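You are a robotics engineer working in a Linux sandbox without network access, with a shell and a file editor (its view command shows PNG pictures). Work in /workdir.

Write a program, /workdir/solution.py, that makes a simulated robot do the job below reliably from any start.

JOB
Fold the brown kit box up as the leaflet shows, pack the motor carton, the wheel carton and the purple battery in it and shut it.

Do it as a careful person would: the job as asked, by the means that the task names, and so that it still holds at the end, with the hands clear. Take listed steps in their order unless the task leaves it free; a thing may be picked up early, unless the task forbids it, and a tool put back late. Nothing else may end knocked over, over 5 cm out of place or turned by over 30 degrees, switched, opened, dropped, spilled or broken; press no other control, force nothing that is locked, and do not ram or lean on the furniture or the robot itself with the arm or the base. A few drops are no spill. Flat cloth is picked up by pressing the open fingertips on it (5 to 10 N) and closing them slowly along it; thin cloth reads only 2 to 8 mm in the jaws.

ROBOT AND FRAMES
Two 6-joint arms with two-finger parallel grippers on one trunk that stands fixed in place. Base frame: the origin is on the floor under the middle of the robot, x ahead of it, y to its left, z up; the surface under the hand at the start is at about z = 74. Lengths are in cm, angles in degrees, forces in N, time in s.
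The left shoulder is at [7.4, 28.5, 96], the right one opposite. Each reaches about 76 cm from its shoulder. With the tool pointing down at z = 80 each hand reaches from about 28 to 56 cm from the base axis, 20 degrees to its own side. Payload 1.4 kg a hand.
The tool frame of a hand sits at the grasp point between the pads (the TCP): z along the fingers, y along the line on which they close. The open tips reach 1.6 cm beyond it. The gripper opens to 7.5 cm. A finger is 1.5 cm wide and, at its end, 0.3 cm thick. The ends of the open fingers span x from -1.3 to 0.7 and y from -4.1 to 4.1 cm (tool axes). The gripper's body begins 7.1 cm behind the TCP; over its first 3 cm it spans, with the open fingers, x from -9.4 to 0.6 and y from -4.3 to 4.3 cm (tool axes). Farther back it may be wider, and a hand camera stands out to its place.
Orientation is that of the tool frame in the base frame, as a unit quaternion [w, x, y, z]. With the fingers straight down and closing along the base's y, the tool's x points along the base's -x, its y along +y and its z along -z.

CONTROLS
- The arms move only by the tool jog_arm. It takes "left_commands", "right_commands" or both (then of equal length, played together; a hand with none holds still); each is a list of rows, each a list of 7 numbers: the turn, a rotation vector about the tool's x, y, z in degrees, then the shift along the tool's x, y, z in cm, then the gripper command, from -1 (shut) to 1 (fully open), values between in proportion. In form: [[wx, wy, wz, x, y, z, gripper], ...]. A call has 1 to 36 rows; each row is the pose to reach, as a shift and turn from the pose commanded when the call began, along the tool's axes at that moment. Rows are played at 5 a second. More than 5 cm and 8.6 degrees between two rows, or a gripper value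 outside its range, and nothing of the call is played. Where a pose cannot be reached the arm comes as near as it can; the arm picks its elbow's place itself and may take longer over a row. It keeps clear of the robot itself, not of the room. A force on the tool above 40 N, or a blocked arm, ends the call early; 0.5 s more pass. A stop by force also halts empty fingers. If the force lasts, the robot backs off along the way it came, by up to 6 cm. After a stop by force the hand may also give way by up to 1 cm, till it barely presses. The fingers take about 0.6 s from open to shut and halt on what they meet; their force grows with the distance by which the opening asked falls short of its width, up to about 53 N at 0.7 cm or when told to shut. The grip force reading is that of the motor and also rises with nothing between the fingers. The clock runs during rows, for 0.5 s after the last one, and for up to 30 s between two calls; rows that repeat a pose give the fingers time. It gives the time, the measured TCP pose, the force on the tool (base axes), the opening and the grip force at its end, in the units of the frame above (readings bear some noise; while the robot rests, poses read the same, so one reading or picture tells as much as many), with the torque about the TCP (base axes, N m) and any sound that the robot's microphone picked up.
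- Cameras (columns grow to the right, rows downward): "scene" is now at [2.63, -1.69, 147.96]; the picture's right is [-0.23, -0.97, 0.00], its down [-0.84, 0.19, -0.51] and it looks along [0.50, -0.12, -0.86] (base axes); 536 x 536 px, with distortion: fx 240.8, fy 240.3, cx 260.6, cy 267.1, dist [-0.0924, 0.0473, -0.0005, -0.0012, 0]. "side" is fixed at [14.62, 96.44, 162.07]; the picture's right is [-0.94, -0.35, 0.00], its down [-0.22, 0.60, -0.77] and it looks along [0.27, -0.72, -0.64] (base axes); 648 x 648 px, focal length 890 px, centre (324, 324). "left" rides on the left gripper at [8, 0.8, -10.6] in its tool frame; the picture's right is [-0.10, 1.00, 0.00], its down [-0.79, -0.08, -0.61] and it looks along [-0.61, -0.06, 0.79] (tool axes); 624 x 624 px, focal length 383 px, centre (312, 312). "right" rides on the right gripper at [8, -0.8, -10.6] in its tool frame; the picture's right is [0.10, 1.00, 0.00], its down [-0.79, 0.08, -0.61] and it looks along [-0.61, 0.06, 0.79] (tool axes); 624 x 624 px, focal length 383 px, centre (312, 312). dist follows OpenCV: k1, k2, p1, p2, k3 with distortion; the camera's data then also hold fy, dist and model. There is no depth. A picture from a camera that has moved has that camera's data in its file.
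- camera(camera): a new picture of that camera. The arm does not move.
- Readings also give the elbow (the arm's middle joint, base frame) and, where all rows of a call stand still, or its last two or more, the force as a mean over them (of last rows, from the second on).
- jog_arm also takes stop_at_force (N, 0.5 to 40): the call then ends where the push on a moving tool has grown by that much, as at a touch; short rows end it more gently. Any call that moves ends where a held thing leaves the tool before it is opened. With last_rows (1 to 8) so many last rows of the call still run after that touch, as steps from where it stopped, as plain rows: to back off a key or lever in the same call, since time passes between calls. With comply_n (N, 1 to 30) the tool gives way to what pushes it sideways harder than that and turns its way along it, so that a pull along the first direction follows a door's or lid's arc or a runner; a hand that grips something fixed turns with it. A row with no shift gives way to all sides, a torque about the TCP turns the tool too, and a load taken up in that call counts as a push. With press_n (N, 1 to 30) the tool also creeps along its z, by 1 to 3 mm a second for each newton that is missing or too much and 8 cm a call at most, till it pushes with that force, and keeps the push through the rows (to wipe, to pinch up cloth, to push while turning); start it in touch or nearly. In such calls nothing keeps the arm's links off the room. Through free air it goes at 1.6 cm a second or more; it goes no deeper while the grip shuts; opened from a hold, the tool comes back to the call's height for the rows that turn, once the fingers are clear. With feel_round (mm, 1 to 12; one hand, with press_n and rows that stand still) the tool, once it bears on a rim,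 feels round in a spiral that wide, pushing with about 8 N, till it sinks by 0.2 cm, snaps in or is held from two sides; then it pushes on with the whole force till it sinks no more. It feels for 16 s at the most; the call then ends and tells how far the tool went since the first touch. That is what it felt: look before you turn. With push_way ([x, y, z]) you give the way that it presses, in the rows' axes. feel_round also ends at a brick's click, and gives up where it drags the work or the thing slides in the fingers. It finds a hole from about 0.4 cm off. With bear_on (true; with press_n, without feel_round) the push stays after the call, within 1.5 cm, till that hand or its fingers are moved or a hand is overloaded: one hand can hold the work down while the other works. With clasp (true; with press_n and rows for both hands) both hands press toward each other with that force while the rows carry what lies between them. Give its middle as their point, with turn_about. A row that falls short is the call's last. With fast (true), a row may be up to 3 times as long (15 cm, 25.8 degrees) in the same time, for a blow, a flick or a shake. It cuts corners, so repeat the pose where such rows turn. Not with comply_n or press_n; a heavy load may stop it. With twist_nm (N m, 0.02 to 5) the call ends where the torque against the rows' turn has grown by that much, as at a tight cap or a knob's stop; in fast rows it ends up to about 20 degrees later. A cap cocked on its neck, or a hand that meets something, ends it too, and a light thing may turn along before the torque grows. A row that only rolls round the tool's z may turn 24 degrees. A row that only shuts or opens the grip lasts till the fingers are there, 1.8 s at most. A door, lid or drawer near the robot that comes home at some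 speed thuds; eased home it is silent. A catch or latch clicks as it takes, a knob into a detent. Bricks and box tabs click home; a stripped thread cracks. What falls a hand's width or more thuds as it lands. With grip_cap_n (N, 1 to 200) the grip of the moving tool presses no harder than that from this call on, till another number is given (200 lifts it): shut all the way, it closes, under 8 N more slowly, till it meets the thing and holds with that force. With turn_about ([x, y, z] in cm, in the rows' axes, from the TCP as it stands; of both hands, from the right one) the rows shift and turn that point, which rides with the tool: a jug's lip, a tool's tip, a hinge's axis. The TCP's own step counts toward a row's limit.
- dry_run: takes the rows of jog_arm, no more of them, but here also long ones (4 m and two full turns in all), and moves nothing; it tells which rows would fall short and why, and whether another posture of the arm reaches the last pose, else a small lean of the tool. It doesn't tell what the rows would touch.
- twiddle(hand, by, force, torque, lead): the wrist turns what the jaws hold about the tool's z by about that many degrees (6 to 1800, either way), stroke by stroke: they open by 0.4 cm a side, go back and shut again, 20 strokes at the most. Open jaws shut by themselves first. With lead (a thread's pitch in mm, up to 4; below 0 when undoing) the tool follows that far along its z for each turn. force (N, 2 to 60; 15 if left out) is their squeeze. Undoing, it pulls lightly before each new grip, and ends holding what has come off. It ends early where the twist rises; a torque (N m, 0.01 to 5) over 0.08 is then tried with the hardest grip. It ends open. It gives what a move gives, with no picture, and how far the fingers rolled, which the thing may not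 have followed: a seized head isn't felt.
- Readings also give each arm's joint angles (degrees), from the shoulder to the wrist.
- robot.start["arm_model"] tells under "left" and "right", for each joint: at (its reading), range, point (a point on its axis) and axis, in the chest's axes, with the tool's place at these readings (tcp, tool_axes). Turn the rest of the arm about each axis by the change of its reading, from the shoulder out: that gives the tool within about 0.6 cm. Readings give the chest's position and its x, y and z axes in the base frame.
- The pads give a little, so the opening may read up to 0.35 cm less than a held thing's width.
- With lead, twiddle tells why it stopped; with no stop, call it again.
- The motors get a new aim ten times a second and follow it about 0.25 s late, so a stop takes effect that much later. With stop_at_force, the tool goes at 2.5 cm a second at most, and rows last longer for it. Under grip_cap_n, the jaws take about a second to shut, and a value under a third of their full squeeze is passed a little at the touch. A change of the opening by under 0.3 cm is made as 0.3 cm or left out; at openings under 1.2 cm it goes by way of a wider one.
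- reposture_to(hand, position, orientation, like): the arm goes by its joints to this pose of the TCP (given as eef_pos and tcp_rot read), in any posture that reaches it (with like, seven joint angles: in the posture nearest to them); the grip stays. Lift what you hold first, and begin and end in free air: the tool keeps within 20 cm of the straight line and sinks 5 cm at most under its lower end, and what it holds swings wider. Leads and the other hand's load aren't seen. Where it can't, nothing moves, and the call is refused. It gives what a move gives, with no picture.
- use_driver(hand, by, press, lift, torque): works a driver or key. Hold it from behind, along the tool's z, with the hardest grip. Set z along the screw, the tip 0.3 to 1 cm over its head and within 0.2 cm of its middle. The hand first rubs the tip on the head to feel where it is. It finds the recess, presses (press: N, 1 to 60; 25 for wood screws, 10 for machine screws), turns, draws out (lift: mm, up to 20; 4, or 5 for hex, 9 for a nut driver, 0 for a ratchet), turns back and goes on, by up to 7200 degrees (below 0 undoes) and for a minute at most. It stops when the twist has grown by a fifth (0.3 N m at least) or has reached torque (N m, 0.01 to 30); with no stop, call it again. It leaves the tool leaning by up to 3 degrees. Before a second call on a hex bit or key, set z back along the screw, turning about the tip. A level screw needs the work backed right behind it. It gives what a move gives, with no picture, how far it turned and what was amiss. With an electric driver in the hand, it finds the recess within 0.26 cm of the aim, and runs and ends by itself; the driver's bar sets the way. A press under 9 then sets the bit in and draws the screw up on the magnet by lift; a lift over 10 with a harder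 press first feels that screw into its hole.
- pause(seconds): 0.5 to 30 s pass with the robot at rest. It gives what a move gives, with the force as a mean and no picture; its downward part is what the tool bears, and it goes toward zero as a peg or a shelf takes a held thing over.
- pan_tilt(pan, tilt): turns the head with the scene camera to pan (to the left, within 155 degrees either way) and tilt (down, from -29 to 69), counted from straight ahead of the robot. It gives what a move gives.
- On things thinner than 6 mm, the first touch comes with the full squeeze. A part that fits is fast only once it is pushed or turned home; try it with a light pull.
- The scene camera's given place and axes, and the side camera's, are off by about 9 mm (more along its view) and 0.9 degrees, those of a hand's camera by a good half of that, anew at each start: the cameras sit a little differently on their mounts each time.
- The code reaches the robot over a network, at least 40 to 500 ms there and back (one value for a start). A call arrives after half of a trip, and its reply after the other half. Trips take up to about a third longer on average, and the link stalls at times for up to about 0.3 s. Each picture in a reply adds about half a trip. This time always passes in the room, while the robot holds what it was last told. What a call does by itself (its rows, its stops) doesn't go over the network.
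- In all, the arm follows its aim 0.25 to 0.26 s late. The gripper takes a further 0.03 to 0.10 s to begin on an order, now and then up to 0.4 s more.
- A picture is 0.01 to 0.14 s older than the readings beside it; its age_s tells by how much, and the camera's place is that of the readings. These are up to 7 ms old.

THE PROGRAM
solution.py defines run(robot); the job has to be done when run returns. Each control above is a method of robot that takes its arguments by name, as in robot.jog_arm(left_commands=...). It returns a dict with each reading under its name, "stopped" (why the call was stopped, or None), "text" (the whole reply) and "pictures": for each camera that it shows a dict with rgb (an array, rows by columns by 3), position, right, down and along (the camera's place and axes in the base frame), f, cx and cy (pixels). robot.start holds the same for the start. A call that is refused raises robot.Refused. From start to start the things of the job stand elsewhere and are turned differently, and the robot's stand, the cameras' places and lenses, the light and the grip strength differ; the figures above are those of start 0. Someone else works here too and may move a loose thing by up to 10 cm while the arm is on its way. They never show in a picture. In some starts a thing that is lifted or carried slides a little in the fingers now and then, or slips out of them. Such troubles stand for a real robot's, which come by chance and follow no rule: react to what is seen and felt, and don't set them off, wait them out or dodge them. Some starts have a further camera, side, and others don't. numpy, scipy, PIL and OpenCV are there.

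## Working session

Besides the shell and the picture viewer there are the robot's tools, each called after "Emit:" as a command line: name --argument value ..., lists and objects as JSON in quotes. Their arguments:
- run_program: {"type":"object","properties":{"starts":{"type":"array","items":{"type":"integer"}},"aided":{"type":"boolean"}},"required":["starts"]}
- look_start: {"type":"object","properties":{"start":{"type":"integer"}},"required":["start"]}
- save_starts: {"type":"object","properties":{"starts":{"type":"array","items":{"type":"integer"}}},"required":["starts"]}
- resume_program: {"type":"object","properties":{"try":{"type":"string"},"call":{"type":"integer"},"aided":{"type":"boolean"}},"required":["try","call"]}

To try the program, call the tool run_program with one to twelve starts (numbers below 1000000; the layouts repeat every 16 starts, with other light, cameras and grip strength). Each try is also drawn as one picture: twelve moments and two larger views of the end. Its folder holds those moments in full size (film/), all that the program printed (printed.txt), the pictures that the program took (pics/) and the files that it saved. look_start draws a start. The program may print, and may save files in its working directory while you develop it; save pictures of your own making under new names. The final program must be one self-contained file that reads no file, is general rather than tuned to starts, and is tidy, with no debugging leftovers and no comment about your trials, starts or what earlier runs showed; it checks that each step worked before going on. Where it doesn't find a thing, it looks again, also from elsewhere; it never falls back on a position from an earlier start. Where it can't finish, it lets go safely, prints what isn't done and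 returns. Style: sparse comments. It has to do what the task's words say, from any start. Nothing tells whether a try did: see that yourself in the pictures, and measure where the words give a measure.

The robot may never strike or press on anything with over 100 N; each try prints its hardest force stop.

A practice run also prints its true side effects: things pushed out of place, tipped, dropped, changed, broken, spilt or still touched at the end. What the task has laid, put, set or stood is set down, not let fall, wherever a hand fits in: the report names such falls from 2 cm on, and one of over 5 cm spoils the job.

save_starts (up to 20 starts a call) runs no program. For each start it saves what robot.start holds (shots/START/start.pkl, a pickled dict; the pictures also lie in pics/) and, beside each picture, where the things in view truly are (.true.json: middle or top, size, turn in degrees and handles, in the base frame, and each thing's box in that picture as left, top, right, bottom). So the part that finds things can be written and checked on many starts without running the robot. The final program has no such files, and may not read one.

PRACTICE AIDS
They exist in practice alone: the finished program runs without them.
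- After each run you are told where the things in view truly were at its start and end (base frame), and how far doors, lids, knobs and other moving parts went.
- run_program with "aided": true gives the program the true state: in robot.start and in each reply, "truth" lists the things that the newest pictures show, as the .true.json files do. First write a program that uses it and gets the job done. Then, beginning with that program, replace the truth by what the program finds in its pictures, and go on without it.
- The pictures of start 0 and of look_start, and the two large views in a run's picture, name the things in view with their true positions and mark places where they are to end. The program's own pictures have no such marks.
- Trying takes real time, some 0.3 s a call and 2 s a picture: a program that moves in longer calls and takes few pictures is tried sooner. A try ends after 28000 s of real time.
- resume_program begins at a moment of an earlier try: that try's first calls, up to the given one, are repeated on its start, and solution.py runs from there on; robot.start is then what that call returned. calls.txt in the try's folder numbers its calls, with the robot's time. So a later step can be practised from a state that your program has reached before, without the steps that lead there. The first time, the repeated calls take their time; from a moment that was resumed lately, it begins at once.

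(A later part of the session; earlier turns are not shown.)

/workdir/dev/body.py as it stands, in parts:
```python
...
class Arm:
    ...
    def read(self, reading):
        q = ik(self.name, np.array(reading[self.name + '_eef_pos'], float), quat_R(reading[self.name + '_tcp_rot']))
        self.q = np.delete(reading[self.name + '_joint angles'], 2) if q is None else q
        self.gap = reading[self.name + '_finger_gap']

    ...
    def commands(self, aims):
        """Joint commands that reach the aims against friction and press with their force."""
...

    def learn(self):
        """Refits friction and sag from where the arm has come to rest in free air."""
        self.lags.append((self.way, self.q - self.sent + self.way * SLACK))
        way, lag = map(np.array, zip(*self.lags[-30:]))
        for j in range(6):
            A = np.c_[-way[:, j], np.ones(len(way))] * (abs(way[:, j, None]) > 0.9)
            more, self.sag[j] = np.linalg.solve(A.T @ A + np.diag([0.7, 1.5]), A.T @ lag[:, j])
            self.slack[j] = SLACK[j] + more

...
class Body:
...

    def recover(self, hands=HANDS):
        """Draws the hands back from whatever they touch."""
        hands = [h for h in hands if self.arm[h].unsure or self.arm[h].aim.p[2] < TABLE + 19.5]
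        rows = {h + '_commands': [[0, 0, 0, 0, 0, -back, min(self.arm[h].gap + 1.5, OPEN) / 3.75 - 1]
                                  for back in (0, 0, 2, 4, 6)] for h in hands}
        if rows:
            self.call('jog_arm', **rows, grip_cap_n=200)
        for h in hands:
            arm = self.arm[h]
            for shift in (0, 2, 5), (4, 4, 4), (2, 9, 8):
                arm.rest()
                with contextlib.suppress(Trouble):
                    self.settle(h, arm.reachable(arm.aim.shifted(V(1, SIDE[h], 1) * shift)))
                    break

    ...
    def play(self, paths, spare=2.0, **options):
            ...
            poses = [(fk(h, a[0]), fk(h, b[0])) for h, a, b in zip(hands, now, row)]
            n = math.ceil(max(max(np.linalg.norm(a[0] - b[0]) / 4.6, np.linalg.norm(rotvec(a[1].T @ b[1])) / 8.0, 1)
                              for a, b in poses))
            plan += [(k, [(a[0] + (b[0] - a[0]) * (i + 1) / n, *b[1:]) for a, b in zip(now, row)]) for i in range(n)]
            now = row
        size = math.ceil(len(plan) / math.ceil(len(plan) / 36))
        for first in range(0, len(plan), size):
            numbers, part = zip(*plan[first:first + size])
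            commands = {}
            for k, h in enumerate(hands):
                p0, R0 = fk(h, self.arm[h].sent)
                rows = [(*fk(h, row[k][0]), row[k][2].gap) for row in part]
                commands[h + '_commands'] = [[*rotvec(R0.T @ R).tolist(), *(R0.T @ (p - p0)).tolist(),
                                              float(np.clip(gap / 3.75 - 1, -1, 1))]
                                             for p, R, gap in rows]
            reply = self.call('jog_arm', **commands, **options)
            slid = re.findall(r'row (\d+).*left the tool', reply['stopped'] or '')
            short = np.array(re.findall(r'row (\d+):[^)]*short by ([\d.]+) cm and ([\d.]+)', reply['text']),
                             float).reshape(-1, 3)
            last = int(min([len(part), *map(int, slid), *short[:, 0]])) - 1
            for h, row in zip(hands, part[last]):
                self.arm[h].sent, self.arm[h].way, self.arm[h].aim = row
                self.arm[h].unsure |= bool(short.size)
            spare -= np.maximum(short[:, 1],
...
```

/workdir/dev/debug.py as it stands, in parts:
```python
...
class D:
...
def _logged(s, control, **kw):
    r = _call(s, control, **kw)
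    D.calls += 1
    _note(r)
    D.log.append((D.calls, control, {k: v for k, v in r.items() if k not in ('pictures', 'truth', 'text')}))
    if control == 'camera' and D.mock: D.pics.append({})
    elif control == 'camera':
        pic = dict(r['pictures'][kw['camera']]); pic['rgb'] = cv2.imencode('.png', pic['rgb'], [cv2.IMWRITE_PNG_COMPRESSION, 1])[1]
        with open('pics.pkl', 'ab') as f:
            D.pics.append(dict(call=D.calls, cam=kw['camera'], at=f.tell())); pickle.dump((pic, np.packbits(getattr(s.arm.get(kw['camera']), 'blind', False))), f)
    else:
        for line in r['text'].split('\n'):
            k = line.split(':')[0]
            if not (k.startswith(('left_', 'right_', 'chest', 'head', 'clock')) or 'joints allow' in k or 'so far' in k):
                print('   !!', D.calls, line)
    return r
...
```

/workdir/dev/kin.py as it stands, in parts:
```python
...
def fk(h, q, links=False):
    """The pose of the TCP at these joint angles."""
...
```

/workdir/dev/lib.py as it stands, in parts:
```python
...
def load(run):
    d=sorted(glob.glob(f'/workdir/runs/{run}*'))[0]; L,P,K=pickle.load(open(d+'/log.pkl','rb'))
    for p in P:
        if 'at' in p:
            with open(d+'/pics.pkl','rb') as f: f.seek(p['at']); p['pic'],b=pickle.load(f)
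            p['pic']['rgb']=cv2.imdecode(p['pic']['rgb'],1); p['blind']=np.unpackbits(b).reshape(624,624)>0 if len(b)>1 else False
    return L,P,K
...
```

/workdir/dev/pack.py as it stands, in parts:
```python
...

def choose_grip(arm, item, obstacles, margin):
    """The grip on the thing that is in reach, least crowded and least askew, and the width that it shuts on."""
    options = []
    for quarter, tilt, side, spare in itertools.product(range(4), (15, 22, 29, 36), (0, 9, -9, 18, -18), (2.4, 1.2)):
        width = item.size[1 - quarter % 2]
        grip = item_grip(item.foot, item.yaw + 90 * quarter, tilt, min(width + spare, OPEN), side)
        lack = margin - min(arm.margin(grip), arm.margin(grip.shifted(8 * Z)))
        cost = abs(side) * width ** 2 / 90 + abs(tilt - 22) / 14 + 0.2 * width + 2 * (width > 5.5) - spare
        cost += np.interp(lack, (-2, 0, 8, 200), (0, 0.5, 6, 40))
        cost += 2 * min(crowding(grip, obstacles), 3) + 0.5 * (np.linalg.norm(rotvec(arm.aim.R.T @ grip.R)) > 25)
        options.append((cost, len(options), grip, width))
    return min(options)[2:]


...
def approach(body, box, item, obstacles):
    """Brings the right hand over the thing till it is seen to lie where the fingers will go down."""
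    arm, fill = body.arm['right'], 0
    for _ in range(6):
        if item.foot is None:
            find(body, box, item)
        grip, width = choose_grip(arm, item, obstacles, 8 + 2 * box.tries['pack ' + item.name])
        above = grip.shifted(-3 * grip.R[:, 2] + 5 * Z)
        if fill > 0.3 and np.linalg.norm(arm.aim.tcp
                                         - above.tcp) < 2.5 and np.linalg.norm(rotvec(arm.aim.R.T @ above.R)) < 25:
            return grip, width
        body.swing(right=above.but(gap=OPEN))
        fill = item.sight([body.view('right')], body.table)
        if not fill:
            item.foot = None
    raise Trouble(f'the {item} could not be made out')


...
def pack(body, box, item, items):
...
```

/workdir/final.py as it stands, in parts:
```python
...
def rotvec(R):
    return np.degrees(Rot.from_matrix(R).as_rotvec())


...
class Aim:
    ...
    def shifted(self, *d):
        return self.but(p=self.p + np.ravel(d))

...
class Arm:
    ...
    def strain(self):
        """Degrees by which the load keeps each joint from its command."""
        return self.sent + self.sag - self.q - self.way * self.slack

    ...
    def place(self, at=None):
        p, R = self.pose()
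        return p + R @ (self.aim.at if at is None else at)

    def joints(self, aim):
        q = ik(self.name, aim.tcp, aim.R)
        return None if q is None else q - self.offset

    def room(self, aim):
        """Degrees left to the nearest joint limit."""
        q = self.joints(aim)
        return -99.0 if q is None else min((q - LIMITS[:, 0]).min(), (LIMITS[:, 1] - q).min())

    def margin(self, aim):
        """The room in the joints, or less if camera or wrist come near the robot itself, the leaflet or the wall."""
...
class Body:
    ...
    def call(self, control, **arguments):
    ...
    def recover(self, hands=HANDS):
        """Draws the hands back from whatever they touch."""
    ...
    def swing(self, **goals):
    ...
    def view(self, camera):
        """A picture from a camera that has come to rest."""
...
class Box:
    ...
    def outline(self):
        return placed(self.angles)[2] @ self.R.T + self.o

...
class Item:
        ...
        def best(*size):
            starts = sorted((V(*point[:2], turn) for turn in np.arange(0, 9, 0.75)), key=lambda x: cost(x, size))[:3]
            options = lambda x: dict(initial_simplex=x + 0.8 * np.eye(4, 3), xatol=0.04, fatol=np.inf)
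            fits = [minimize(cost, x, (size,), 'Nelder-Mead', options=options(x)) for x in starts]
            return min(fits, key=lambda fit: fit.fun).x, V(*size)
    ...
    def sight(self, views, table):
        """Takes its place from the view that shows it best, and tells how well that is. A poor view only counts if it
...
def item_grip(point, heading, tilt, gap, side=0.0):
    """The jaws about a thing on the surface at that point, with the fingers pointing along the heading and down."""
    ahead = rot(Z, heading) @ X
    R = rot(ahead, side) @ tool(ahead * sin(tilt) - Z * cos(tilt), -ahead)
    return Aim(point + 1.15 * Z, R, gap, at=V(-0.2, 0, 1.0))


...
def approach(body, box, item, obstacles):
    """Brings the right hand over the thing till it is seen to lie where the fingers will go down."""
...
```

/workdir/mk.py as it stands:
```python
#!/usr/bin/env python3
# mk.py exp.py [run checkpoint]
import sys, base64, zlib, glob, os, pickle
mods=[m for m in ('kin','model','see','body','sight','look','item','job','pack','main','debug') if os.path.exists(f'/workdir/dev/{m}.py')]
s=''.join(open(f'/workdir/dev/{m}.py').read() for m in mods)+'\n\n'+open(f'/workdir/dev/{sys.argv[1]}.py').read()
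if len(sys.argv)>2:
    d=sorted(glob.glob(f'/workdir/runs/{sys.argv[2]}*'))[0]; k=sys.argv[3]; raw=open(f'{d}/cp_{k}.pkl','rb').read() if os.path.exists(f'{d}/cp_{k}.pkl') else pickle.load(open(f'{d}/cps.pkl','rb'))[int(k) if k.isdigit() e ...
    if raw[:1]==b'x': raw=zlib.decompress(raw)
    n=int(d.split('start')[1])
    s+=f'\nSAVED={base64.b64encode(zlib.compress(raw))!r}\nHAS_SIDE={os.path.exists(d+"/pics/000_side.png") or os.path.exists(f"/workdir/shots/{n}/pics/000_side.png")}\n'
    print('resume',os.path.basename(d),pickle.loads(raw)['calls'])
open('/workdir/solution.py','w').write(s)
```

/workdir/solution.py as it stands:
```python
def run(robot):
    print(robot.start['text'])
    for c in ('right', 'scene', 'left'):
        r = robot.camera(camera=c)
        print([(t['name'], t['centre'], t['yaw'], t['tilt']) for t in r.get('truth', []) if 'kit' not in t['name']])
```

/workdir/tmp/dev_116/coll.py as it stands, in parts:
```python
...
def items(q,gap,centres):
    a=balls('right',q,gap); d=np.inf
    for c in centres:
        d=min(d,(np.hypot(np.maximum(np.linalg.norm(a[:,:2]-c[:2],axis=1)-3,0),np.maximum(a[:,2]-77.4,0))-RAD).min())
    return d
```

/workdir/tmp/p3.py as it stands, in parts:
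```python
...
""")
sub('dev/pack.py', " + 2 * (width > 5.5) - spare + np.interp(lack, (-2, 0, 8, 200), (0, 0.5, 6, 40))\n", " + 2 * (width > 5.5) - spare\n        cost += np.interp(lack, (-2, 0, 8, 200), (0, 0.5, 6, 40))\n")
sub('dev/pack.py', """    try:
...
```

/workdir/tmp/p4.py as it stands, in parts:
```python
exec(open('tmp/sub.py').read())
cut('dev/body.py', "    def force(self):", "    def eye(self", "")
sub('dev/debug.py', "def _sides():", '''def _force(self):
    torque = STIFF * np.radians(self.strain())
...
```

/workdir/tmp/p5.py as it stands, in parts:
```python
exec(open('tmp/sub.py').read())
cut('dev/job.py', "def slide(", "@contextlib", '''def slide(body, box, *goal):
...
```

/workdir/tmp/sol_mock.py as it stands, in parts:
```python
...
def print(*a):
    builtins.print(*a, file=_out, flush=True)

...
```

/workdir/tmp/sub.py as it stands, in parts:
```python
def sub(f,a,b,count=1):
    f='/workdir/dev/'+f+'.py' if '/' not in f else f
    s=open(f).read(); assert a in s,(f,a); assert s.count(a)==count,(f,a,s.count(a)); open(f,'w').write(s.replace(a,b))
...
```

```bash
cd /workdir && cat > dev/e78.py <<'E'
P.update(aided=1)
def exp(body, box):
    item, arm = D.items[0], body.arm['right']
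    walls = box.outline()
    others = np.vstack([o.top() for o in D.items[1:] if o.foot is not None])
    obstacles = np.vstack([walls[walls[:, 2] > TABLE + 1.2], others])
    start = arm.aim
    def truth():
        body.call('camera', camera='right'); return V(*D.T[item.name]['centre']), D.T[item.name]['tilt']
    for k in range(4):
        grip, width = approach(body, box, item, obstacles)
        t0, _ = truth()
        across = grip.R[:, 1] * (1, 1, 0); across *= np.sign(across[0])
        print('grip', width, 'z', grip.R[:, 2], 'margin', arm.margin(grip), 'room', arm.room(grip), 'foot', item.foot)
        f0 = item.foot
        for n in range(3 if k % 2 == 0 else 1):
            body.go(right=[grip.shifted(4 * Z), grip.shifted((item.size[2] + 0.4) * Z)][n > 0:], step=1.2, hold=2)
            fill = item.sight([body.view('right')], body.table)
            miss = (item.foot - arm.place()) @ across
            print('   hover miss', round(miss, 2), 'sight shift', round((item.foot - f0) @ across, 2), 'arm e', round((arm.place() - arm.aim.p) @ across, 2))
            if abs(miss) < 0.15 or k % 2: break
            grip = grip.shifted(miss * across)
        try:
            body.go(right=grip, step=1.2, hold=1, spare=0.4)
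        except Trouble as why:
            print(why); body.recover(); body.swing(right=start); continue
        e = (item.foot - arm.place()) @ across
        t1, tilt = truth()
        body.go(right=grip.but(gap=0), hold=6, grip_cap_n=30)
        t2, tilt = truth()
        print('   down: predicted miss', round(e, 2), 'pushed', (t1 - t0).round(1), 'true miss', round(-(t2 - t1) @ across, 2), 'gap', arm.gap, 'tilt', tilt)
        body.go(right=[grip, grip, grip.shifted(4 * Z), grip.shifted(8 * Z)], rows=2, grip_cap_n=200)
        body.swing(right=start)
E
grep "^## .*pack motor" runs/158_start125/out.txt runs/142_start45/out.txt runs/138_start45/out.txt
```

```text
runs/158_start125/out.txt:## 382 pack motor carton
runs/142_start45/out.txt:## 381 pack motor carton
runs/142_start45/out.txt:## 394 pack motor carton
runs/138_start45/out.txt:## 381 pack motor carton
runs/138_start45/out.txt:## 398 pack motor carton
```

```bash
cd /workdir && ./mk.py e78 142_start45 381
```

```text
resume 142_start45 381
```

Emit:
resume_program --try "142_start45" --call 381 --aided true

```text
start 45: the program ran to its end; ended at 1052 s after 48 calls; force stops 0; side effects: none; picture: runs/165_start45/film.png
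truly, at the start (base frame, cm): brown kit box middle [31.2, 11.1, 74.1], turned 12.0 degrees; motor carton middle [24.3, -20.2, 75.9], turned 25.0 degrees; brown kit box inside top [31.2, 11.3, 74.3], turned 12.0 degrees; wheel carton middle [27.2, -27.1, 75.6], turned 25.0 degrees; purple battery middle [30.2, -34.0, 75.2], turned 20.0 degrees; brown kit box front wall middle [33.5, 0.3, 74.1], turned to -0.0 degrees (shut 90.0, open 0.0); brown kit box left front ear middle [22.3, -2.2, 74.1], turned to -0.0 degrees (shut 90.0, open 0.0); brown kit box left side middle [19.9, 8.8, 74.1], turned to 0.0 degrees (shut 90.0, open 0.0); brown kit box wall top middle [34.1, -2.4, 74.1], turned to -0.0 degrees (shut 90.0, open 0.0); blue parts tray middle [27.2, -27.1, 74.6], turned 23.0 degrees; brown kit box inner wall middle [34.6, -5.0, 74.1], turned to 0.0 degrees (shut 90.0, open 0.0); brown kit box right front ear middle [44.9, 2.5, 74.1], turned to -0.0 degrees (shut 90.0, open 0.0); brown kit box back wall middle [29.0, 22.0, 74.1], turned to -0.0 degrees (shut 90.0, open 0.0); brown kit box left back ear middle [17.7, 19.5, 74.1], turned to 0.0 degrees (shut 90.0, open 0.0); brown kit box right side middle [42.6, 13.5, 74.1], turned to 0.0 degrees (shut 90.0, open 0.0); brown kit box right back ear middle [40.3, 24.3, 74.1], turned to 0.0 degrees (shut 90.0, open 0.0)
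truly, at the end (base frame, cm): brown kit box middle [39.4, 9.2, 74.1], turned -1.0 degrees; motor carton middle [23.5, -20.7, 75.9], turned 20.0 degrees; brown kit box inside top [39.4, 9.4, 74.3], turned -1.0 degrees; wheel carton middle [27.2, -27.1, 75.6], turned 25.0 degrees; purple battery middle [30.2, -34.0, 75.2], turned 20.0 degrees; brown kit box wall top middle [39.2, 0.8, 79.0], turned to 82.6 degrees (shut 90.0, open 0.0); brown kit box left front ear middle [32.9, 1.0, 76.6], turned to 89.6 degrees (shut 90.0, open 0.0); brown kit box front wall middle [39.2, 0.5, 76.6], turned to 89.4 degrees (shut 90.0, open 0.0); brown kit box inner wall middle [39.2, 1.2, 76.7], turned to 96.5 degrees (shut 90.0, open 0.0); brown kit box left side middle [30.2, 9.4, 76.6], turned to 89.0 degrees (shut 90.0, open 0.0); brown kit box right front ear middle [45.4, 0.7, 76.6], turned to 89.6 degrees (shut 90.0, open 0.0); brown kit box right side middle [48.5, 9.0, 76.6], turned to 89.6 degrees (shut 90.0, open 0.0); brown kit box left back ear middle [33.1, 17.7, 76.6], turned to 90.0 degrees (shut 90.0, open 0.0); blue parts tray middle [27.2, -27.1, 74.6], turned 23.0 degrees; brown kit box right back ear middle [46.0, 17.3, 76.6], turned to 90.6 degrees (shut 90.0, open 0.0); brown kit box back wall middle [39.6, 19.9, 75.4], turned to 32.2 degrees (shut 90.0, open 0.0)
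truly, parts that move: brown kit box front wall turns from 90 (shut) to 0 (open) degrees: -0 at the start, -0.2 to 90.5 on the way, 89.4 at the end; brown kit box left front ear turns from 90 (shut) to 0 (open) degrees: -0 at the start, -27.8 to 167.2 on the way, 89.6 at the end; brown kit box left side turns from 90 (shut) to 0 (open) degrees: 0 at the start, 0 to 148 on the way, 89 at the end; brown kit box wall top turns from 90 (shut) to 0 (open) degrees: -0 at the start, -0 to 97.6 on the way, 82.6 at the end; brown kit box inner wall turns from 90 (shut) to 0 (open) degrees: 0 at the start, 0 to 109.5 on the way, 96.5 at the end; brown kit box right front ear turns from 90 (shut) to 0 (open) degrees: -0 at the start, -36.3 to 172 on the way, 89.6 at the end; brown kit box back wall turns from 90 (shut) to 0 (open) degrees: -0 at the start, -0.3 to 33.6 on the way, 32.2 at the end; brown kit box left back ear turns from 90 (shut) to 0 (open) degrees: 0 at the start, -27.8 to 168.7 on the way, 90 at the end
```

```bash
cd /workdir && cut -c1-200 runs/165_start45/out.txt
```

```text
     sight motor carton 0.98 [ 24.4 -20.3] 25  err [ 0.2 -0.3] -1 z [74.4, 77.4] t 0
grip 6.2 z [-0.16  0.34 -0.93] margin 9.002211326446204 room 21.332795341659363 foot [ 24.44 -20.27  74.3 ]
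     sight motor carton 0.95 [ 24.4 -20.3] 28  err [ 0.2 -0.4] 2 z [74.4, 77.4] t 0
   hover miss 0.22 sight shift -0.07 arm e -0.29
     sight motor carton 0.96 [ 24.4 -20.2] 28  err [ 0.2 -0.3] 1 z [74.4, 77.4] t 0
   hover miss -0.18 sight shift -0.04 arm e -0.08
     sight motor carton 0.97 [ 24.4 -20.2] 28  err [ 0.2 -0.3] 2 z [74.4, 77.4] t 0
   hover miss -0.16 sight shift -0.04 arm e 0.08
   !! 391 right hand out of reach, approached as far as the arm can: row 2 (row 2: the arm would meet the robot's body; short by 0.7 cm and 0.0 degrees)
a move fell short
     sight motor carton 0.97 [ 24.3 -20.4] 27  err [ 0.3 -0.4] 3 z [74.4, 77.4] t 0
grip 6.2 z [-0.17  0.33 -0.93] margin 8.178920264330277 room 19.194656771692777 foot [ 24.25 -20.43  74.3 ]
     sight motor carton 0.97 [ 24.1 -20.3] 25  err [ 0.1 -0.3] 1 z [74.4, 77.4] t 0
   hover miss 0.12 sight shift -0.06 arm e -0.18
   !! 401 right hand out of reach, approached as far as the arm can: row 2 (row 2: the arm would meet the robot's body; short by 0.9 cm and 0.0 degrees)
a move fell short
   !! 402 left hand out of reach, approached as far as the arm can: row 4 (row 4: joint 4 at its end (1 is at the shoulder); short by 1.8 cm and 0.0 degrees)
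     sight motor carton 0.97 [ 24.  -20.5] 23  err [ 0.1 -0.4] -1 z [74.4, 77.4] t 0
grip 6.2 z [-0.19  0.45 -0.87] margin 9.329614735432063 room 16.14242215255328 foot [ 24.05 -20.5   74.3 ]
     sight motor carton 0.88 [ 24.2 -20.9] 35  err [ 0.3 -0.8] 11 z [74.4, 77.4] t 0
   hover miss 0.17 sight shift -0.03 arm e -0.2
     sight motor carton 0.95 [ 24.  -20.5] 25  err [ 0.1 -0.4] 1 z [74.4, 77.4] t 0
   hover miss -0.43 sight shift -0.03 arm e 0.23
     sight motor carton 0.95 [ 24.1 -20.6] 24  err [ 0.2 -0.4] 0 z [74.4, 77.4] t 0
   hover miss -0.03 sight shift 0.0 arm e 0.29
   !! 415 right hand out of reach, approached as far as the arm can: row 3 (row 3: the arm would meet the robot's body; short by 1.3 cm and 0.0 degrees)
a move fell short
   !! 416 left hand out of reach, approached as far as the arm can: row 4 (row 4: joint 4 at its end (1 is at the shoulder); short by 2.2 cm and 0.0 degrees)
     sight motor carton 0.97 [ 23.7 -20.6] 22  err [ 0.2 -0.3] -1 z [74.4, 77.4] t 0
grip 6.2 z [-0.18  0.45 -0.87] margin 8.004178267871442 room 16.946014518488113 foot [ 23.72 -20.62  74.3 ]
     sight motor carton 0.95 [ 23.5 -20.7] 24  err [ 0.  -0.4] 1 z [74.4, 77.4] t 0
   hover miss 0.07 sight shift -0.2 arm e -0.27
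   !! 425 right hand out of reach, approached as far as the arm can: row 3 (row 3: the arm would meet the robot's body; short by 1.4 cm and 0.0 degrees)
a move fell short
   !! 426 left hand out of reach, approached as far as the arm can: row 4 (row 4: joint 4 at its end (1 is at the shoulder); short by 1.9 cm and 0.0 degrees)
peak MB 122 cpu 6
```

```bash
cd /workdir && cat > dev/e79.py <<'E'
P.update(aided=1)
def exp(body, box):
    item, arm = D.items[0], body.arm['right']
    body.swing(right=item_grip(V(30, -20, 86), 70, 20, OPEN))
    p0, R0 = fk('right', arm.sent)
    foot = V(24.3, -20.2, 74.3)
    first = True
    for heading in 25, 45, 115, -65:
        print('heading', heading)
        for tilt in 0, 8, 15, 22, 29, 36, 43:
            line = []
            for side in -27, -18, -9, 0, 9, 18, 27:
                g = item_grip(foot, heading, tilt, OPEN if heading in (115, -65) else 5.6, side)
                if arm.room(g) < 2 or arm.room(g.shifted(8 * Z)) < 2:
                    line.append('    --    '); continue
                rows = [[*rotvec(R0.T @ R).tolist(), *(R0.T @ (p - p0)).tolist(), g.gap / 3.75 - 1] for p, R in (fk('right', arm.joints(a)) for a in (g.shifted(12 * Z), g))]
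                t = body.robot.dry_run(right_commands=rows)['text']
                if first: print(t); first = False
                s = re.findall(r'short by ([\d.]+) cm', t)
                line.append(f"{(s[-1] if s else 'ok'):>4}/{arm.margin(g):3.0f}  ")
            print(f'  {tilt:3}', *line)
E
./mk.py e79 142_start45 381
```

```text
resume 142_start45 381
```

Emit:
resume_program --try "142_start45" --call 381 --aided true

```text
start 45: the program ran to its end; ended at 1012 s after 155 calls; force stops 0; side effects: none; picture: runs/166_start45/film.png
truly, at the start (base frame, cm): brown kit box middle [31.2, 11.1, 74.1], turned 12.0 degrees; motor carton middle [24.3, -20.2, 75.9], turned 25.0 degrees; brown kit box inside top [31.2, 11.3, 74.3], turned 12.0 degrees; wheel carton middle [27.2, -27.1, 75.6], turned 25.0 degrees; purple battery middle [30.2, -34.0, 75.2], turned 20.0 degrees; brown kit box front wall middle [33.5, 0.3, 74.1], turned to -0.0 degrees (shut 90.0, open 0.0); brown kit box left front ear middle [22.3, -2.2, 74.1], turned to -0.0 degrees (shut 90.0, open 0.0); brown kit box left side middle [19.9, 8.8, 74.1], turned to 0.0 degrees (shut 90.0, open 0.0); brown kit box wall top middle [34.1, -2.4, 74.1], turned to -0.0 degrees (shut 90.0, open 0.0); blue parts tray middle [27.2, -27.1, 74.6], turned 23.0 degrees; brown kit box inner wall middle [34.6, -5.0, 74.1], turned to 0.0 degrees (shut 90.0, open 0.0); brown kit box right front ear middle [44.9, 2.5, 74.1], turned to -0.0 degrees (shut 90.0, open 0.0); brown kit box back wall middle [29.0, 22.0, 74.1], turned to -0.0 degrees (shut 90.0, open 0.0); brown kit box left back ear middle [17.7, 19.5, 74.1], turned to 0.0 degrees (shut 90.0, open 0.0); brown kit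 box right side middle [42.6, 13.5, 74.1], turned to 0.0 degrees (shut 90.0, open 0.0); brown kit box right back ear middle [40.3, 24.3, 74.1], turned to 0.0 degrees (shut 90.0, open 0.0)
truly, at the end (base frame, cm): brown kit box middle [39.4, 9.2, 74.1], turned -1.0 degrees; motor carton middle [24.3, -20.2, 75.9], turned 25.0 degrees; brown kit box inside top [39.4, 9.4, 74.3], turned -1.0 degrees; wheel carton middle [27.2, -27.1, 75.6], turned 25.0 degrees; purple battery middle [30.2, -34.0, 75.2], turned 20.0 degrees; brown kit box lid flap middle [40.0, 33.9, 88.7], turned to 72.9 degrees (shut 90.0, open 0.0); blue parts tray middle [27.2, -27.1, 74.6], turned 23.0 degrees; brown kit box left lid wing middle [31.3, 27.6, 83.4], turned to 95.4 degrees (shut 90.0, open 0.0); brown kit box lid middle [39.9, 28.3, 81.8], turned to 6.3 degrees (shut 90.0, open 0.0); brown kit box right lid wing middle [48.4, 27.2, 83.4], turned to 95.2 degrees (shut 90.0, open 0.0); brown kit box left back ear middle [33.1, 17.7, 76.6], turned to 90.0 degrees (shut 90.0, open 0.0); brown kit box left front ear middle [32.9, 1.0, 76.6], turned to 89.6 degrees (shut 90.0, open 0.0); brown kit box wall top middle [39.2, 0.8, 79.0], turned to 82.6 degrees (shut 90.0, open 0.0); brown kit box back wall middle [39.6, 19.9, 75.4], turned to 32.2 degrees (shut 90.0, open 0.0); brown kit box front wall middle [39.2, 0.5, 76.6], turned to 89.4 degrees (shut 90.0, open 0.0); brown kit box inner wall middle [39.2, 1.2, 76.7], turned to 96.5 degrees (shut 90.0, open 0.0)
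truly, parts that move: brown kit box front wall turns from 90 (shut) to 0 (open) degrees: -0 at the start, -0 to 89.4 on the way, 89.4 at the end; brown kit box left front ear turns from 90 (shut) to 0 (open) degrees: -0 at the start, -0 to 89.6 on the way, 89.6 at the end; brown kit box left side turns from 90 (shut) to 0 (open) degrees: 0 at the start, 0 to 89 on the way, 89 at the end; brown kit box wall top turns from 90 (shut) to 0 (open) degrees: -0 at the start, -0 to 82.6 on the way, 82.6 at the end; brown kit box inner wall turns from 90 (shut) to 0 (open) degrees: 0 at the start, 0 to 96.5 on the way, 96.5 at the end; brown kit box right front ear turns from 90 (shut) to 0 (open) degrees: -0 at the start, -0 to -0 on the way, -0 at the end; brown kit box back wall turns from 90 (shut) to 0 (open) degrees: -0 at the start, -0 to 32.2 on the way, 32.2 at the end; brown kit box left back ear turns from 90 (shut) to 0 (open) degrees: 0 at the start, 0 to 90 on the way, 90 at the end
```

```bash
cd /workdir && cut -c1-300 runs/166_start45/out.txt
```

```text
heading 25
every row is in reach
    0   ok/-12     ok/-12     ok/-10     ok/ -7     ok/ -4     ok/ -1     ok/  2  
    8  1.0/-12    0.4/-12     ok/-12     ok/-12     ok/-10    0.6/ -8    0.4/ -5  
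   15  2.3/-12    1.8/-12    1.5/-12    1.4/-12    1.8/-12    2.5/-12    2.9/-10  
   22  4.8/-12    0.5/-12    0.7/-12    0.7/-12    0.5/-12   12.2/-12    4.7/-12  
   29  1.4/-12    1.3/-12    1.3/-12    1.1/-12    1.0/-12    0.7/-12    0.5/-12  
   36  1.5/-12    1.5/-12       --         --         --         --      0.7/-12  
   43     --         --         --         --         --         --         --    
heading 45
    0   ok/-12     ok/-11     ok/ -6     ok/ -0     ok/  5     ok/ 10     ok/ 15  
    8  1.0/-12    0.5/-12     ok/-10     ok/ -5     ok/ -0     ok/  4     ok/  9  
   15  4.5/-12    1.9/-12    1.6/-12    1.5/ -9    0.4/ -4     ok/ -0     ok/  3  
   22 11.7/-12    6.3/-12    3.2/-12    3.1/-12    3.0/ -8    2.5/ -5     ok/ -1  
   29  0.5/-12   12.0/-12    4.9/-12    4.7/-12    4.8/-11    5.1/ -9    5.1/ -6  
   36     --         --         --         --      6.7/-12    6.9/-12    7.2/-10  
   43     --         --         --         --         --      8.7/-12    9.2/-12  
heading 115
    0     --      7.9/ -4    6.3/ -1    4.8/  3    3.2/  7     ok/ 12     ok/ 16  
    8     --      7.1/ -3    5.5/  1    3.6/  5     ok/ 10     ok/ 14     ok/ 19  
   15     --      6.5/ -2    4.6/  2    2.4/  7     ok/ 12     ok/ 17     ok/ 21  
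   22     --      5.8/ -1    3.7/  4    0.9/  8     ok/ 14     ok/ 19     ok/ 22  
   29  7.1/ -3    5.2/  1    2.7/  5     ok/ 10     ok/ 16     ok/ 18     ok/ 19  
   36     --         --      1.7/  4     ok/  7     ok/ 10     ok/ 12     ok/ 14  
   43     --         --         --         --       ok/  3     ok/  6     ok/  9  
heading -65
    0   ok/ 23     ok/ 20     ok/ 14     ok/  7     ok/  1     ok/ -6       --    
    8   ok/ 22     ok/ 17     ok/ 11     ok/  5     ok/ -1    5.9/ -7       --    
   15   ok/ 18     ok/ 13     ok/  8     ok/  2    1.7/ -3    6.6/ -8       --    
   22   ok/ 14     ok/ 10     ok/  5    1.7/  1    4.7/ -4    7.3/ -8    8.8/-12  
   29   ok/ 10     ok/  6     ok/  3    3.8/ -1    5.8/ -5    7.8/ -8       --    
   36   ok/  6     ok/  3    4.9/  1    5.8/ -2       --         --         --    
   43   ok/  2    6.6/  1       --         --         --         --         --    
peak MB 98 cpu 1
```

```bash
cd /workdir && cat > tmp/ed.py <<'E'
exec(open('tmp/sub.py').read())
sub('dev/body.py','''            commands = {}
            for k, h in enumerate(hands):
                p0, R0 = fk(h, self.arm[h].sent)
                rows = [(*fk(h, row[k][0]), row[k][2].gap) for row in part]
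                commands[h + '_commands'] = [[*rotvec(R0.T @ R).tolist(), *(R0.T @ (p - p0)).tolist(),
                                              float(np.clip(gap / 3.75 - 1, -1, 1))]
                                             for p, R, gap in rows]
''','''            commands = {h + '_commands': [self.arm[h].row(row[k][0], row[k][2].gap) for row in part]
                        for k, h in enumerate(hands)}
''')
sub('dev/body.py','''    def learn(self):''','''    def row(self, q, gap):
        """The row of a call that leads from the last command to these joint angles."""
        (p0, R0), (p, R) = fk(self.name, self.sent), fk(self.name, q)
        return [*rotvec(R0.T @ R).tolist(), *(R0.T @ (p - p0)).tolist(), float(np.clip(gap / 3.75 - 1, -1, 1))]

    def learn(self):''')
sub('dev/body.py','''    def recover(self''','''    def allows(self, hand, aim):
        """Whether the robot's own check lets the arm come down to the aim from above."""
        arm = self.arm[hand]
        above, goal = arm.joints(aim.shifted(8 * Z)), arm.joints(aim)
        if above is None or goal is None:
            return False
        rows = [arm.row(q, aim.gap) for q in (*np.linspace(arm.sent, above, 7), goal)]
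        return f'row {len(rows)}:' not in self.call('dry_run', **{hand + '_commands': rows})['text']

    def recover(self''')
sub('dev/pack.py','''def choose_grip(arm, item, obstacles, margin):''','''def choose_grip(body, item, obstacles, margin):''')
sub('dev/pack.py','''    options = []
    for quarter, tilt, side, spare in itertools.product(range(4), (15, 22, 29, 36), (0, 9, -9, 18, -18), (2.4, 1.2)):
''','''    arm, options, leans = body.arm['right'], [], (0, 4.5, -4.5, 9, -9, 18, -18)
    for quarter, tilt, side, spare in itertools.product(range(4), (15, 22, 29, 36), leans, (2.4, 1.3)):
''')
sub('dev/pack.py','''    return min(options)[2:]
''','''    best = [option[2:] for option in sorted(options)[:16]]
    return next((option for option in best if body.allows('right', option[0].shifted(-0.5, 0, -0.3))), best[0])
''')
sub('dev/pack.py','choose_grip(arm, item, obstacles, 8','choose_grip(body, item, obstacles, 8')
sub('dev/debug.py',"    else:\n        for line in r['text']","    elif control != 'dry_run':\n        for line in r['text']")
sub('dev/e78.py',"print('grip', width,","print('grip', D.calls, width,")
E
python3 tmp/ed.py; grep -n "def \|dry" dev/mock.py | head -30; python3 - <<'E'
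import pickle
log=pickle.load(open('/workdir/runs/166_start45/log.pkl','rb'))[0]
print(log[:3])
E
./mk.py e78 142_start45 381; cat >> solution.py <<'E'
_al = Body.allows
def _allows(s, hand, aim):
    c = s.call
    def call(control, **kw):
        r = c(control, **kw); print('dry', r['text'][:250]); return r
    s.call = call
    try: return _al(s, hand, aim)
    finally: del s.call
Body.allows = _allows
E
```

```text
8:    def __init__(s, n):
20:    def resume(s, body, T):
23:    def put(s,h,p,R): s.cur[h+'_eef_pos']=list(p); s.cur[h+'_tcp_rot']=R_quat(R)
24:    def reposture_to(s,hand,position,orientation):
26:    def jog_arm(s, left_commands=None, right_commands=None, **kw):
53:    def camera(s,camera):
57:    def pause(s,seconds): return s.cur
58:    def pan_tilt(s,**k): return s.cur
[(382, 'jog_arm', {'stopped': None, 'clock': 993.4, 'left_eef_pos': [32.43, 27.94, 99.29], 'left_tcp_rot': [0.043, 0.68, 0.731, 0.039], 'left_force': [4.2, -0.1, 2.4], 'left_mean force': [4.03, -0.4, 2.49], 'left_moment': [-0.04, 0.04, -0.05], 'left_finger_gap': 7.5, 'left_gripper_force': 0.0, 'left_joint angles': [14.5, -5.2, 0.0, 106.9, 71.8, 91.6, -71.4], 'left_elbow': [5.59, 30.1, 122.31], 'right_eef_pos': [29.92, -20.84, 88.51], 'right_tcp_rot': [0.138, -0.572, 0.802, 0.101], 'right_force': [4.4, 1.9, 1.1], 'right_mean force': [3.46, 1.58, 0.74], 'right_moment': [-0.05, 0.09, -0.07], 'right_finger_gap': 7.45, 'right_gripper_force': 0.1, 'right_joint angles': [18.3, -4.8, 0.0, 130.5, 42.2, 74.4, -51.0], 'right_elbow': [5.8, -30.12, 122.3], "right joints allow a turn about the tool's z of": [180.0, -60.0], 'chest position': [0.01, 0.0, 95.99], 'chest axes': [[1.0, 0.0, 0.0], [0.0, 1.0, 0.0], [0.0, 0.0, 1.0]], 'head pan, tilt': [-13.5, 69.1]})]
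resume 142_start45 381
```

Emit:
resume_program --try "142_start45" --call 381 --aided true

```text
start 45: the program ran to its end; ended at 1069 s after 91 calls; force stops 0; side effects: none; picture: runs/167_start45/film.png
truly, at the start (base frame, cm): brown kit box middle [31.2, 11.1, 74.1], turned 12.0 degrees; motor carton middle [24.3, -20.2, 75.9], turned 25.0 degrees; brown kit box inside top [31.2, 11.3, 74.3], turned 12.0 degrees; wheel carton middle [27.2, -27.1, 75.6], turned 25.0 degrees; purple battery middle [30.2, -34.0, 75.2], turned 20.0 degrees; brown kit box front wall middle [33.5, 0.3, 74.1], turned to -0.0 degrees (shut 90.0, open 0.0); brown kit box left front ear middle [22.3, -2.2, 74.1], turned to -0.0 degrees (shut 90.0, open 0.0); brown kit box left side middle [19.9, 8.8, 74.1], turned to 0.0 degrees (shut 90.0, open 0.0); brown kit box wall top middle [34.1, -2.4, 74.1], turned to -0.0 degrees (shut 90.0, open 0.0); blue parts tray middle [27.2, -27.1, 74.6], turned 23.0 degrees; brown kit box inner wall middle [34.6, -5.0, 74.1], turned to 0.0 degrees (shut 90.0, open 0.0); brown kit box right front ear middle [44.9, 2.5, 74.1], turned to -0.0 degrees (shut 90.0, open 0.0); brown kit box back wall middle [29.0, 22.0, 74.1], turned to -0.0 degrees (shut 90.0, open 0.0); brown kit box left back ear middle [17.7, 19.5, 74.1], turned to 0.0 degrees (shut 90.0, open 0.0); brown kit box right side middle [42.6, 13.5, 74.1], turned to 0.0 degrees (shut 90.0, open 0.0); brown kit box right back ear middle [40.3, 24.3, 74.1], turned to 0.0 degrees (shut 90.0, open 0.0)
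truly, at the end (base frame, cm): brown kit box middle [39.4, 9.2, 74.1], turned -1.0 degrees; motor carton middle [24.2, -19.8, 75.9], turned 27.0 degrees; brown kit box inside top [39.4, 9.4, 74.3], turned -1.0 degrees; wheel carton middle [27.4, -26.7, 75.6], turned 25.0 degrees; purple battery middle [30.3, -33.6, 75.2], turned 20.0 degrees; brown kit box wall top middle [39.2, 0.8, 79.0], turned to 82.6 degrees (shut 90.0, open 0.0); brown kit box left front ear middle [32.9, 1.0, 76.6], turned to 89.6 degrees (shut 90.0, open 0.0); brown kit box front wall middle [39.2, 0.5, 76.6], turned to 89.4 degrees (shut 90.0, open 0.0); brown kit box inner wall middle [39.2, 1.2, 76.7], turned to 96.5 degrees (shut 90.0, open 0.0); brown kit box lid flap middle [40.0, 33.9, 88.7], turned to 72.9 degrees (shut 90.0, open 0.0); brown kit box left side middle [30.2, 9.4, 76.6], turned to 89.0 degrees (shut 90.0, open 0.0); brown kit box left lid wing middle [31.3, 27.6, 83.4], turned to 95.4 degrees (shut 90.0, open 0.0); brown kit box right side middle [48.5, 9.0, 76.6], turned to 89.6 degrees (shut 90.0, open 0.0); brown kit box lid middle [39.9, 28.3, 81.8], turned to 6.3 degrees (shut 90.0, open 0.0); blue parts tray middle [27.4, -26.7, 74.6], turned 23.0 degrees; brown kit box left back ear middle [33.1, 17.7, 76.6], turned to 90.0 degrees (shut 90.0, open 0.0)
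truly, parts that move: brown kit box front wall turns from 90 (shut) to 0 (open) degrees: -0 at the start, -0 to 89.4 on the way, 89.4 at the end; brown kit box left front ear turns from 90 (shut) to 0 (open) degrees: -0 at the start, -0 to 89.6 on the way, 89.6 at the end; brown kit box left side turns from 90 (shut) to 0 (open) degrees: 0 at the start, 0 to 89 on the way, 89 at the end; brown kit box wall top turns from 90 (shut) to 0 (open) degrees: -0 at the start, -0 to 82.6 on the way, 82.6 at the end; brown kit box inner wall turns from 90 (shut) to 0 (open) degrees: 0 at the start, 0 to 96.5 on the way, 96.5 at the end; brown kit box right front ear turns from 90 (shut) to 0 (open) degrees: -0 at the start, -0 to -0 on the way, -0 at the end; brown kit box back wall turns from 90 (shut) to 0 (open) degrees: -0 at the start, -0 to 32.2 on the way, 32.2 at the end; brown kit box left back ear turns from 90 (shut) to 0 (open) degrees: 0 at the start, 0 to 90 on the way, 90 at the end
```

```bash
cd /workdir && grep -v "sight motor" runs/167_start45/out.txt | cut -c1-200 | uniq -c | head -70
```

```text
      1 dry right hand would fall short: row 8 (row 8: the arm would meet the robot's body; short by 1.7 cm and 0.0 degrees; no clear posture reaches the last pose from here; it does with the tool turned by [
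      1 dry right hand would fall short: row 8 (row 8: the arm would meet the robot's body; short by 3.0 cm and 0.0 degrees; no clear posture reaches the last pose from here; it does with the tool turned by [
      1 dry right hand would fall short: row 8 (row 8: the arm would meet the robot's body; short by 1.7 cm and 0.0 degrees; no clear posture reaches the last pose from here; it does with the tool turned by [
      1 dry every row is in reach
      1 dry right hand would fall short: row 8 (row 8: the arm would meet the robot's body; short by 1.9 cm and 0.0 degrees; no clear posture reaches the last pose from here; it does with the tool turned by [
      1 dry every row is in reach
      1 grip 390 6.2 z [-0.21  0.44 -0.87] margin 10.565034878115728 room 13.96704827111789 foot [ 24.35 -20.28  74.3 ]
      1    hover miss 0.16 sight shift -0.08 arm e -0.24
      1    hover miss -0.16 sight shift -0.04 arm e -0.04
      1    hover miss -0.26 sight shift -0.05 arm e 0.21
      1    !! 397 right hand out of reach, approached as far as the arm can: row 3 (row 3: the arm would meet the robot's body; short by 0.7 cm and 0.0 degrees)
      1 a move fell short
      1 dry right hand would fall short: row 8 (row 8: the arm would meet the robot's body; short by 2.3 cm and 0.0 degrees; no clear posture reaches the last pose from here; it does with the tool turned by [
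      1 dry right hand would fall short: row 8 (row 8: the arm would meet the robot's body; short by 0.8 cm and 0.0 degrees; no clear posture reaches the last pose from here; it does with the tool turned by [
      1 dry right hand would fall short: row 8 (row 8: the arm would meet the robot's body; short by 2.3 cm and 0.0 degrees; no clear posture reaches the last pose from here; it does with the tool turned by [
      2 dry right hand would fall short: row 8 (row 8: the arm would meet the robot's body; short by 0.8 cm and 0.0 degrees; no clear posture reaches the last pose from here; it does with the tool turned by [
      1 dry right hand would fall short: row 8 (row 8: the arm would meet the robot's body; short by 3.5 cm and 0.0 degrees; no clear posture reaches the last pose from here; it does with the tool turned by [
      1 dry every row is in reach
      1 dry right hand would fall short: row 8 (row 8: the arm would meet the robot's body; short by 1.4 cm and 0.0 degrees; no clear posture reaches the last pose from here; it does with the tool turned by [
      1 dry right hand would fall short: row 8 (row 8: the arm would meet the robot's body; short by 2.7 cm and 0.0 degrees; no clear posture reaches the last pose from here; it does with the tool turned by [
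      1 dry right hand would fall short: row 8 (row 8: the arm would meet the robot's body; short by 1.4 cm and 0.0 degrees; no clear posture reaches the last pose from here; it does with the tool turned by [
      1 dry right hand would fall short: row 8 (row 8: the arm would meet the robot's body; short by 1.3 cm and 0.0 degrees; no clear posture reaches the last pose from here; it does with the tool turned by [
      1 dry every row is in reach
      1 grip 416 6.2 z [-0.27  0.41 -0.87] margin 11.30959469696747 room 14.672378996569805 foot [ 23.89 -20.41  74.3 ]
      1    hover miss 0.09 sight shift -0.06 arm e -0.15
      1    down: predicted miss 0.54 pushed [-0.1  0.   0. ] true miss 0.18 gap 6.28 tilt 0
      1 dry right hand would fall short: row 8 (row 8: the arm would meet the robot's body; short by 1.5 cm and 0.0 degrees; no clear posture reaches the last pose from here; it does with the tool turned by [
      1 dry right hand would fall short: row 8 (row 8: the arm would meet the robot's body; short by 2.8 cm and 0.0 degrees; no clear posture reaches the last pose from here; it does with the tool turned by [
      1 dry right hand would fall short: row 8 (row 8: the arm would meet the robot's body; short by 1.5 cm and 0.0 degrees; no clear posture reaches the last pose from here; it does with the tool turned by [
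      1 dry right hand would fall short: row 8 (row 8: the arm would meet the robot's body; short by 1.4 cm and 0.0 degrees; no clear posture reaches the last pose from here; it does with the tool turned by [
      1 dry every row is in reach
      1 dry right hand would fall short: row 8 (row 8: the arm would meet the robot's body; short by 1.3 cm and 0.0 degrees; no clear posture reaches the last pose from here; it does with the tool turned by [
      1 dry right hand would fall short: row 8 (row 8: the arm would meet the robot's body; short by 2.6 cm and 0.0 degrees; no clear posture reaches the last pose from here; it does with the tool turned by [
      1 dry right hand would fall short: row 8 (row 8: the arm would meet the robot's body; short by 1.3 cm and 0.0 degrees; no clear posture reaches the last pose from here; it does with the tool turned by [
      1 dry every row is in reach
      1 grip 436 6.2 z [-0.25  0.53 -0.81] margin 7.47542382932906 room 7.47542382932906 foot [ 23.98 -20.22  74.3 ]
      1    hover miss 0.18 sight shift -0.07 arm e -0.25
      1    hover miss -0.3 sight shift -0.05 arm e 0.07
      1    hover miss -0.09 sight shift -0.07 arm e 0.14
      1    down: predicted miss 0.3 pushed [-0.2 -0.1  0. ] true miss 0.13 gap 6.16 tilt 0
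      1 dry right hand would fall short: row 8 (row 8: the arm would meet the robot's body; short by 1.3 cm and 0.0 degrees; no clear posture reaches the last pose from here; it does with the tool turned by [
      1 dry right hand would fall short: row 8 (row 8: the arm would meet the robot's body; short by 2.6 cm and 0.0 degrees; no clear posture reaches the last pose from here; it does with the tool turned by [
      1 dry right hand would fall short: row 8 (row 8: the arm would meet the robot's body; short by 1.3 cm and 0.0 degrees; no clear posture reaches the last pose from here; it does with the tool turned by [
      1 dry right hand would fall short: row 8 (row 8: the arm would meet the robot's body; short by 1.2 cm and 0.0 degrees; no clear posture reaches the last pose from here; it does with the tool turned by [
      1 dry right hand would fall short: row 8 (row 8: the arm would meet the robot's body; short by 2.6 cm and 0.0 degrees; no clear posture reaches the last pose from here; it does with the tool turned by [
      1 dry every row is in reach
      1 dry right hand would fall short: row 8 (row 8: the arm would meet the robot's body; short by 2.2 cm and 0.0 degrees; no clear posture reaches the last pose from here; it does with the tool turned by [
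      1 dry right hand would fall short: row 8 (row 8: the arm would meet the robot's body; short by 0.8 cm and 0.0 degrees; no clear posture reaches the last pose from here; it does with the tool turned by [
      1 dry right hand would fall short: row 8 (row 8: the arm would meet the robot's body; short by 2.2 cm and 0.0 degrees; no clear posture reaches the last pose from here; it does with the tool turned by [
      1 dry right hand would fall short: row 8 (row 8: the arm would meet the robot's body; short by 0.8 cm and 0.0 degrees; no clear posture reaches the last pose from here; it does with the tool turned by [
      1 dry right hand would fall short: row 8 (row 8: the arm would meet the robot's body; short by 0.5 cm and 0.0 degrees; no clear posture reaches the last pose from here; it does with the tool turned by [
      1 dry right hand would fall short: row 8 (row 8: the arm would meet the robot's body; short by 3.5 cm and 0.0 degrees; no clear posture reaches the last pose from here; it does with the tool turned by [
      1 dry every row is in reach
      1 grip 464 6.2 z [-0.29  0.39 -0.87] margin 12.667149312569734 room 12.667149312569734 foot [ 24.32 -19.98  74.3 ]
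      1    hover miss 0.16 sight shift 0.02 arm e -0.13
      1    down: predicted miss 0.61 pushed [-0.2  0.   0. ] true miss 0.22 gap 6.28 tilt 0
      1 peak MB 122 cpu 10
```

```bash
cd /workdir && cat > dev/e78.py <<'E'
P.update(aided=1)
def exp(body, box):
    item, arm = D.items[0], body.arm['right']
    walls = box.outline()
    others = np.vstack([o.top() for o in D.items[1:] if o.foot is not None])
    obstacles = np.vstack([walls[walls[:, 2] > TABLE + 1.2], others])
    start = arm.aim
    def truth():
        body.call('camera', camera='right'); return V(*D.T[item.name]['centre']), D.T[item.name]['tilt']
    for k in range(4):
        grip, width = approach(body, box, item, obstacles)
        t0, _ = truth()
        across = grip.R[:, 1] * (1, 1, 0); across *= np.sign(across[0])
        print('grip', D.calls, width, 'z', grip.R[:, 2], 'y', grip.R[:, 1], 'margin', round(arm.margin(grip)))
        body.go(right=grip.shifted(4.5 * Z), step=1.2)
        try:
            for h in (3.4, 2.6, 1.9, 1.2, 0.6) if k < 2 else (3.4, 0.6):
                body.go(right=grip.shifted(h * Z), step=0.6, hold=1, spare=0.4)
                t1, tilt = truth()
                print('    ', h, 'miss', round((item.foot - arm.place()) @ across, 2), 'ez', round((arm.place() - arm.aim.p)[2], 2), 'pushed', (t1 - t0).round(1), 'way', arm.way.round(1), 'strain', arm.strain().round(1))
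        except Trouble as why:
            print(why); body.recover(); body.swing(right=start); continue
        grip = grip.shifted(0.6 * Z)
        body.go(right=grip.but(gap=0), hold=6, grip_cap_n=30)
        t2, tilt = truth()
        print('   true miss', round(-(t2 - t1) @ across, 2), 'gap', arm.gap, 'tilt', tilt)
        body.go(right=[grip, grip, grip.shifted(4 * Z), grip.shifted(8 * Z)], rows=2, grip_cap_n=200)
        body.swing(right=start)
E
./mk.py e78 142_start45 381
```

```text
resume 142_start45 381
```

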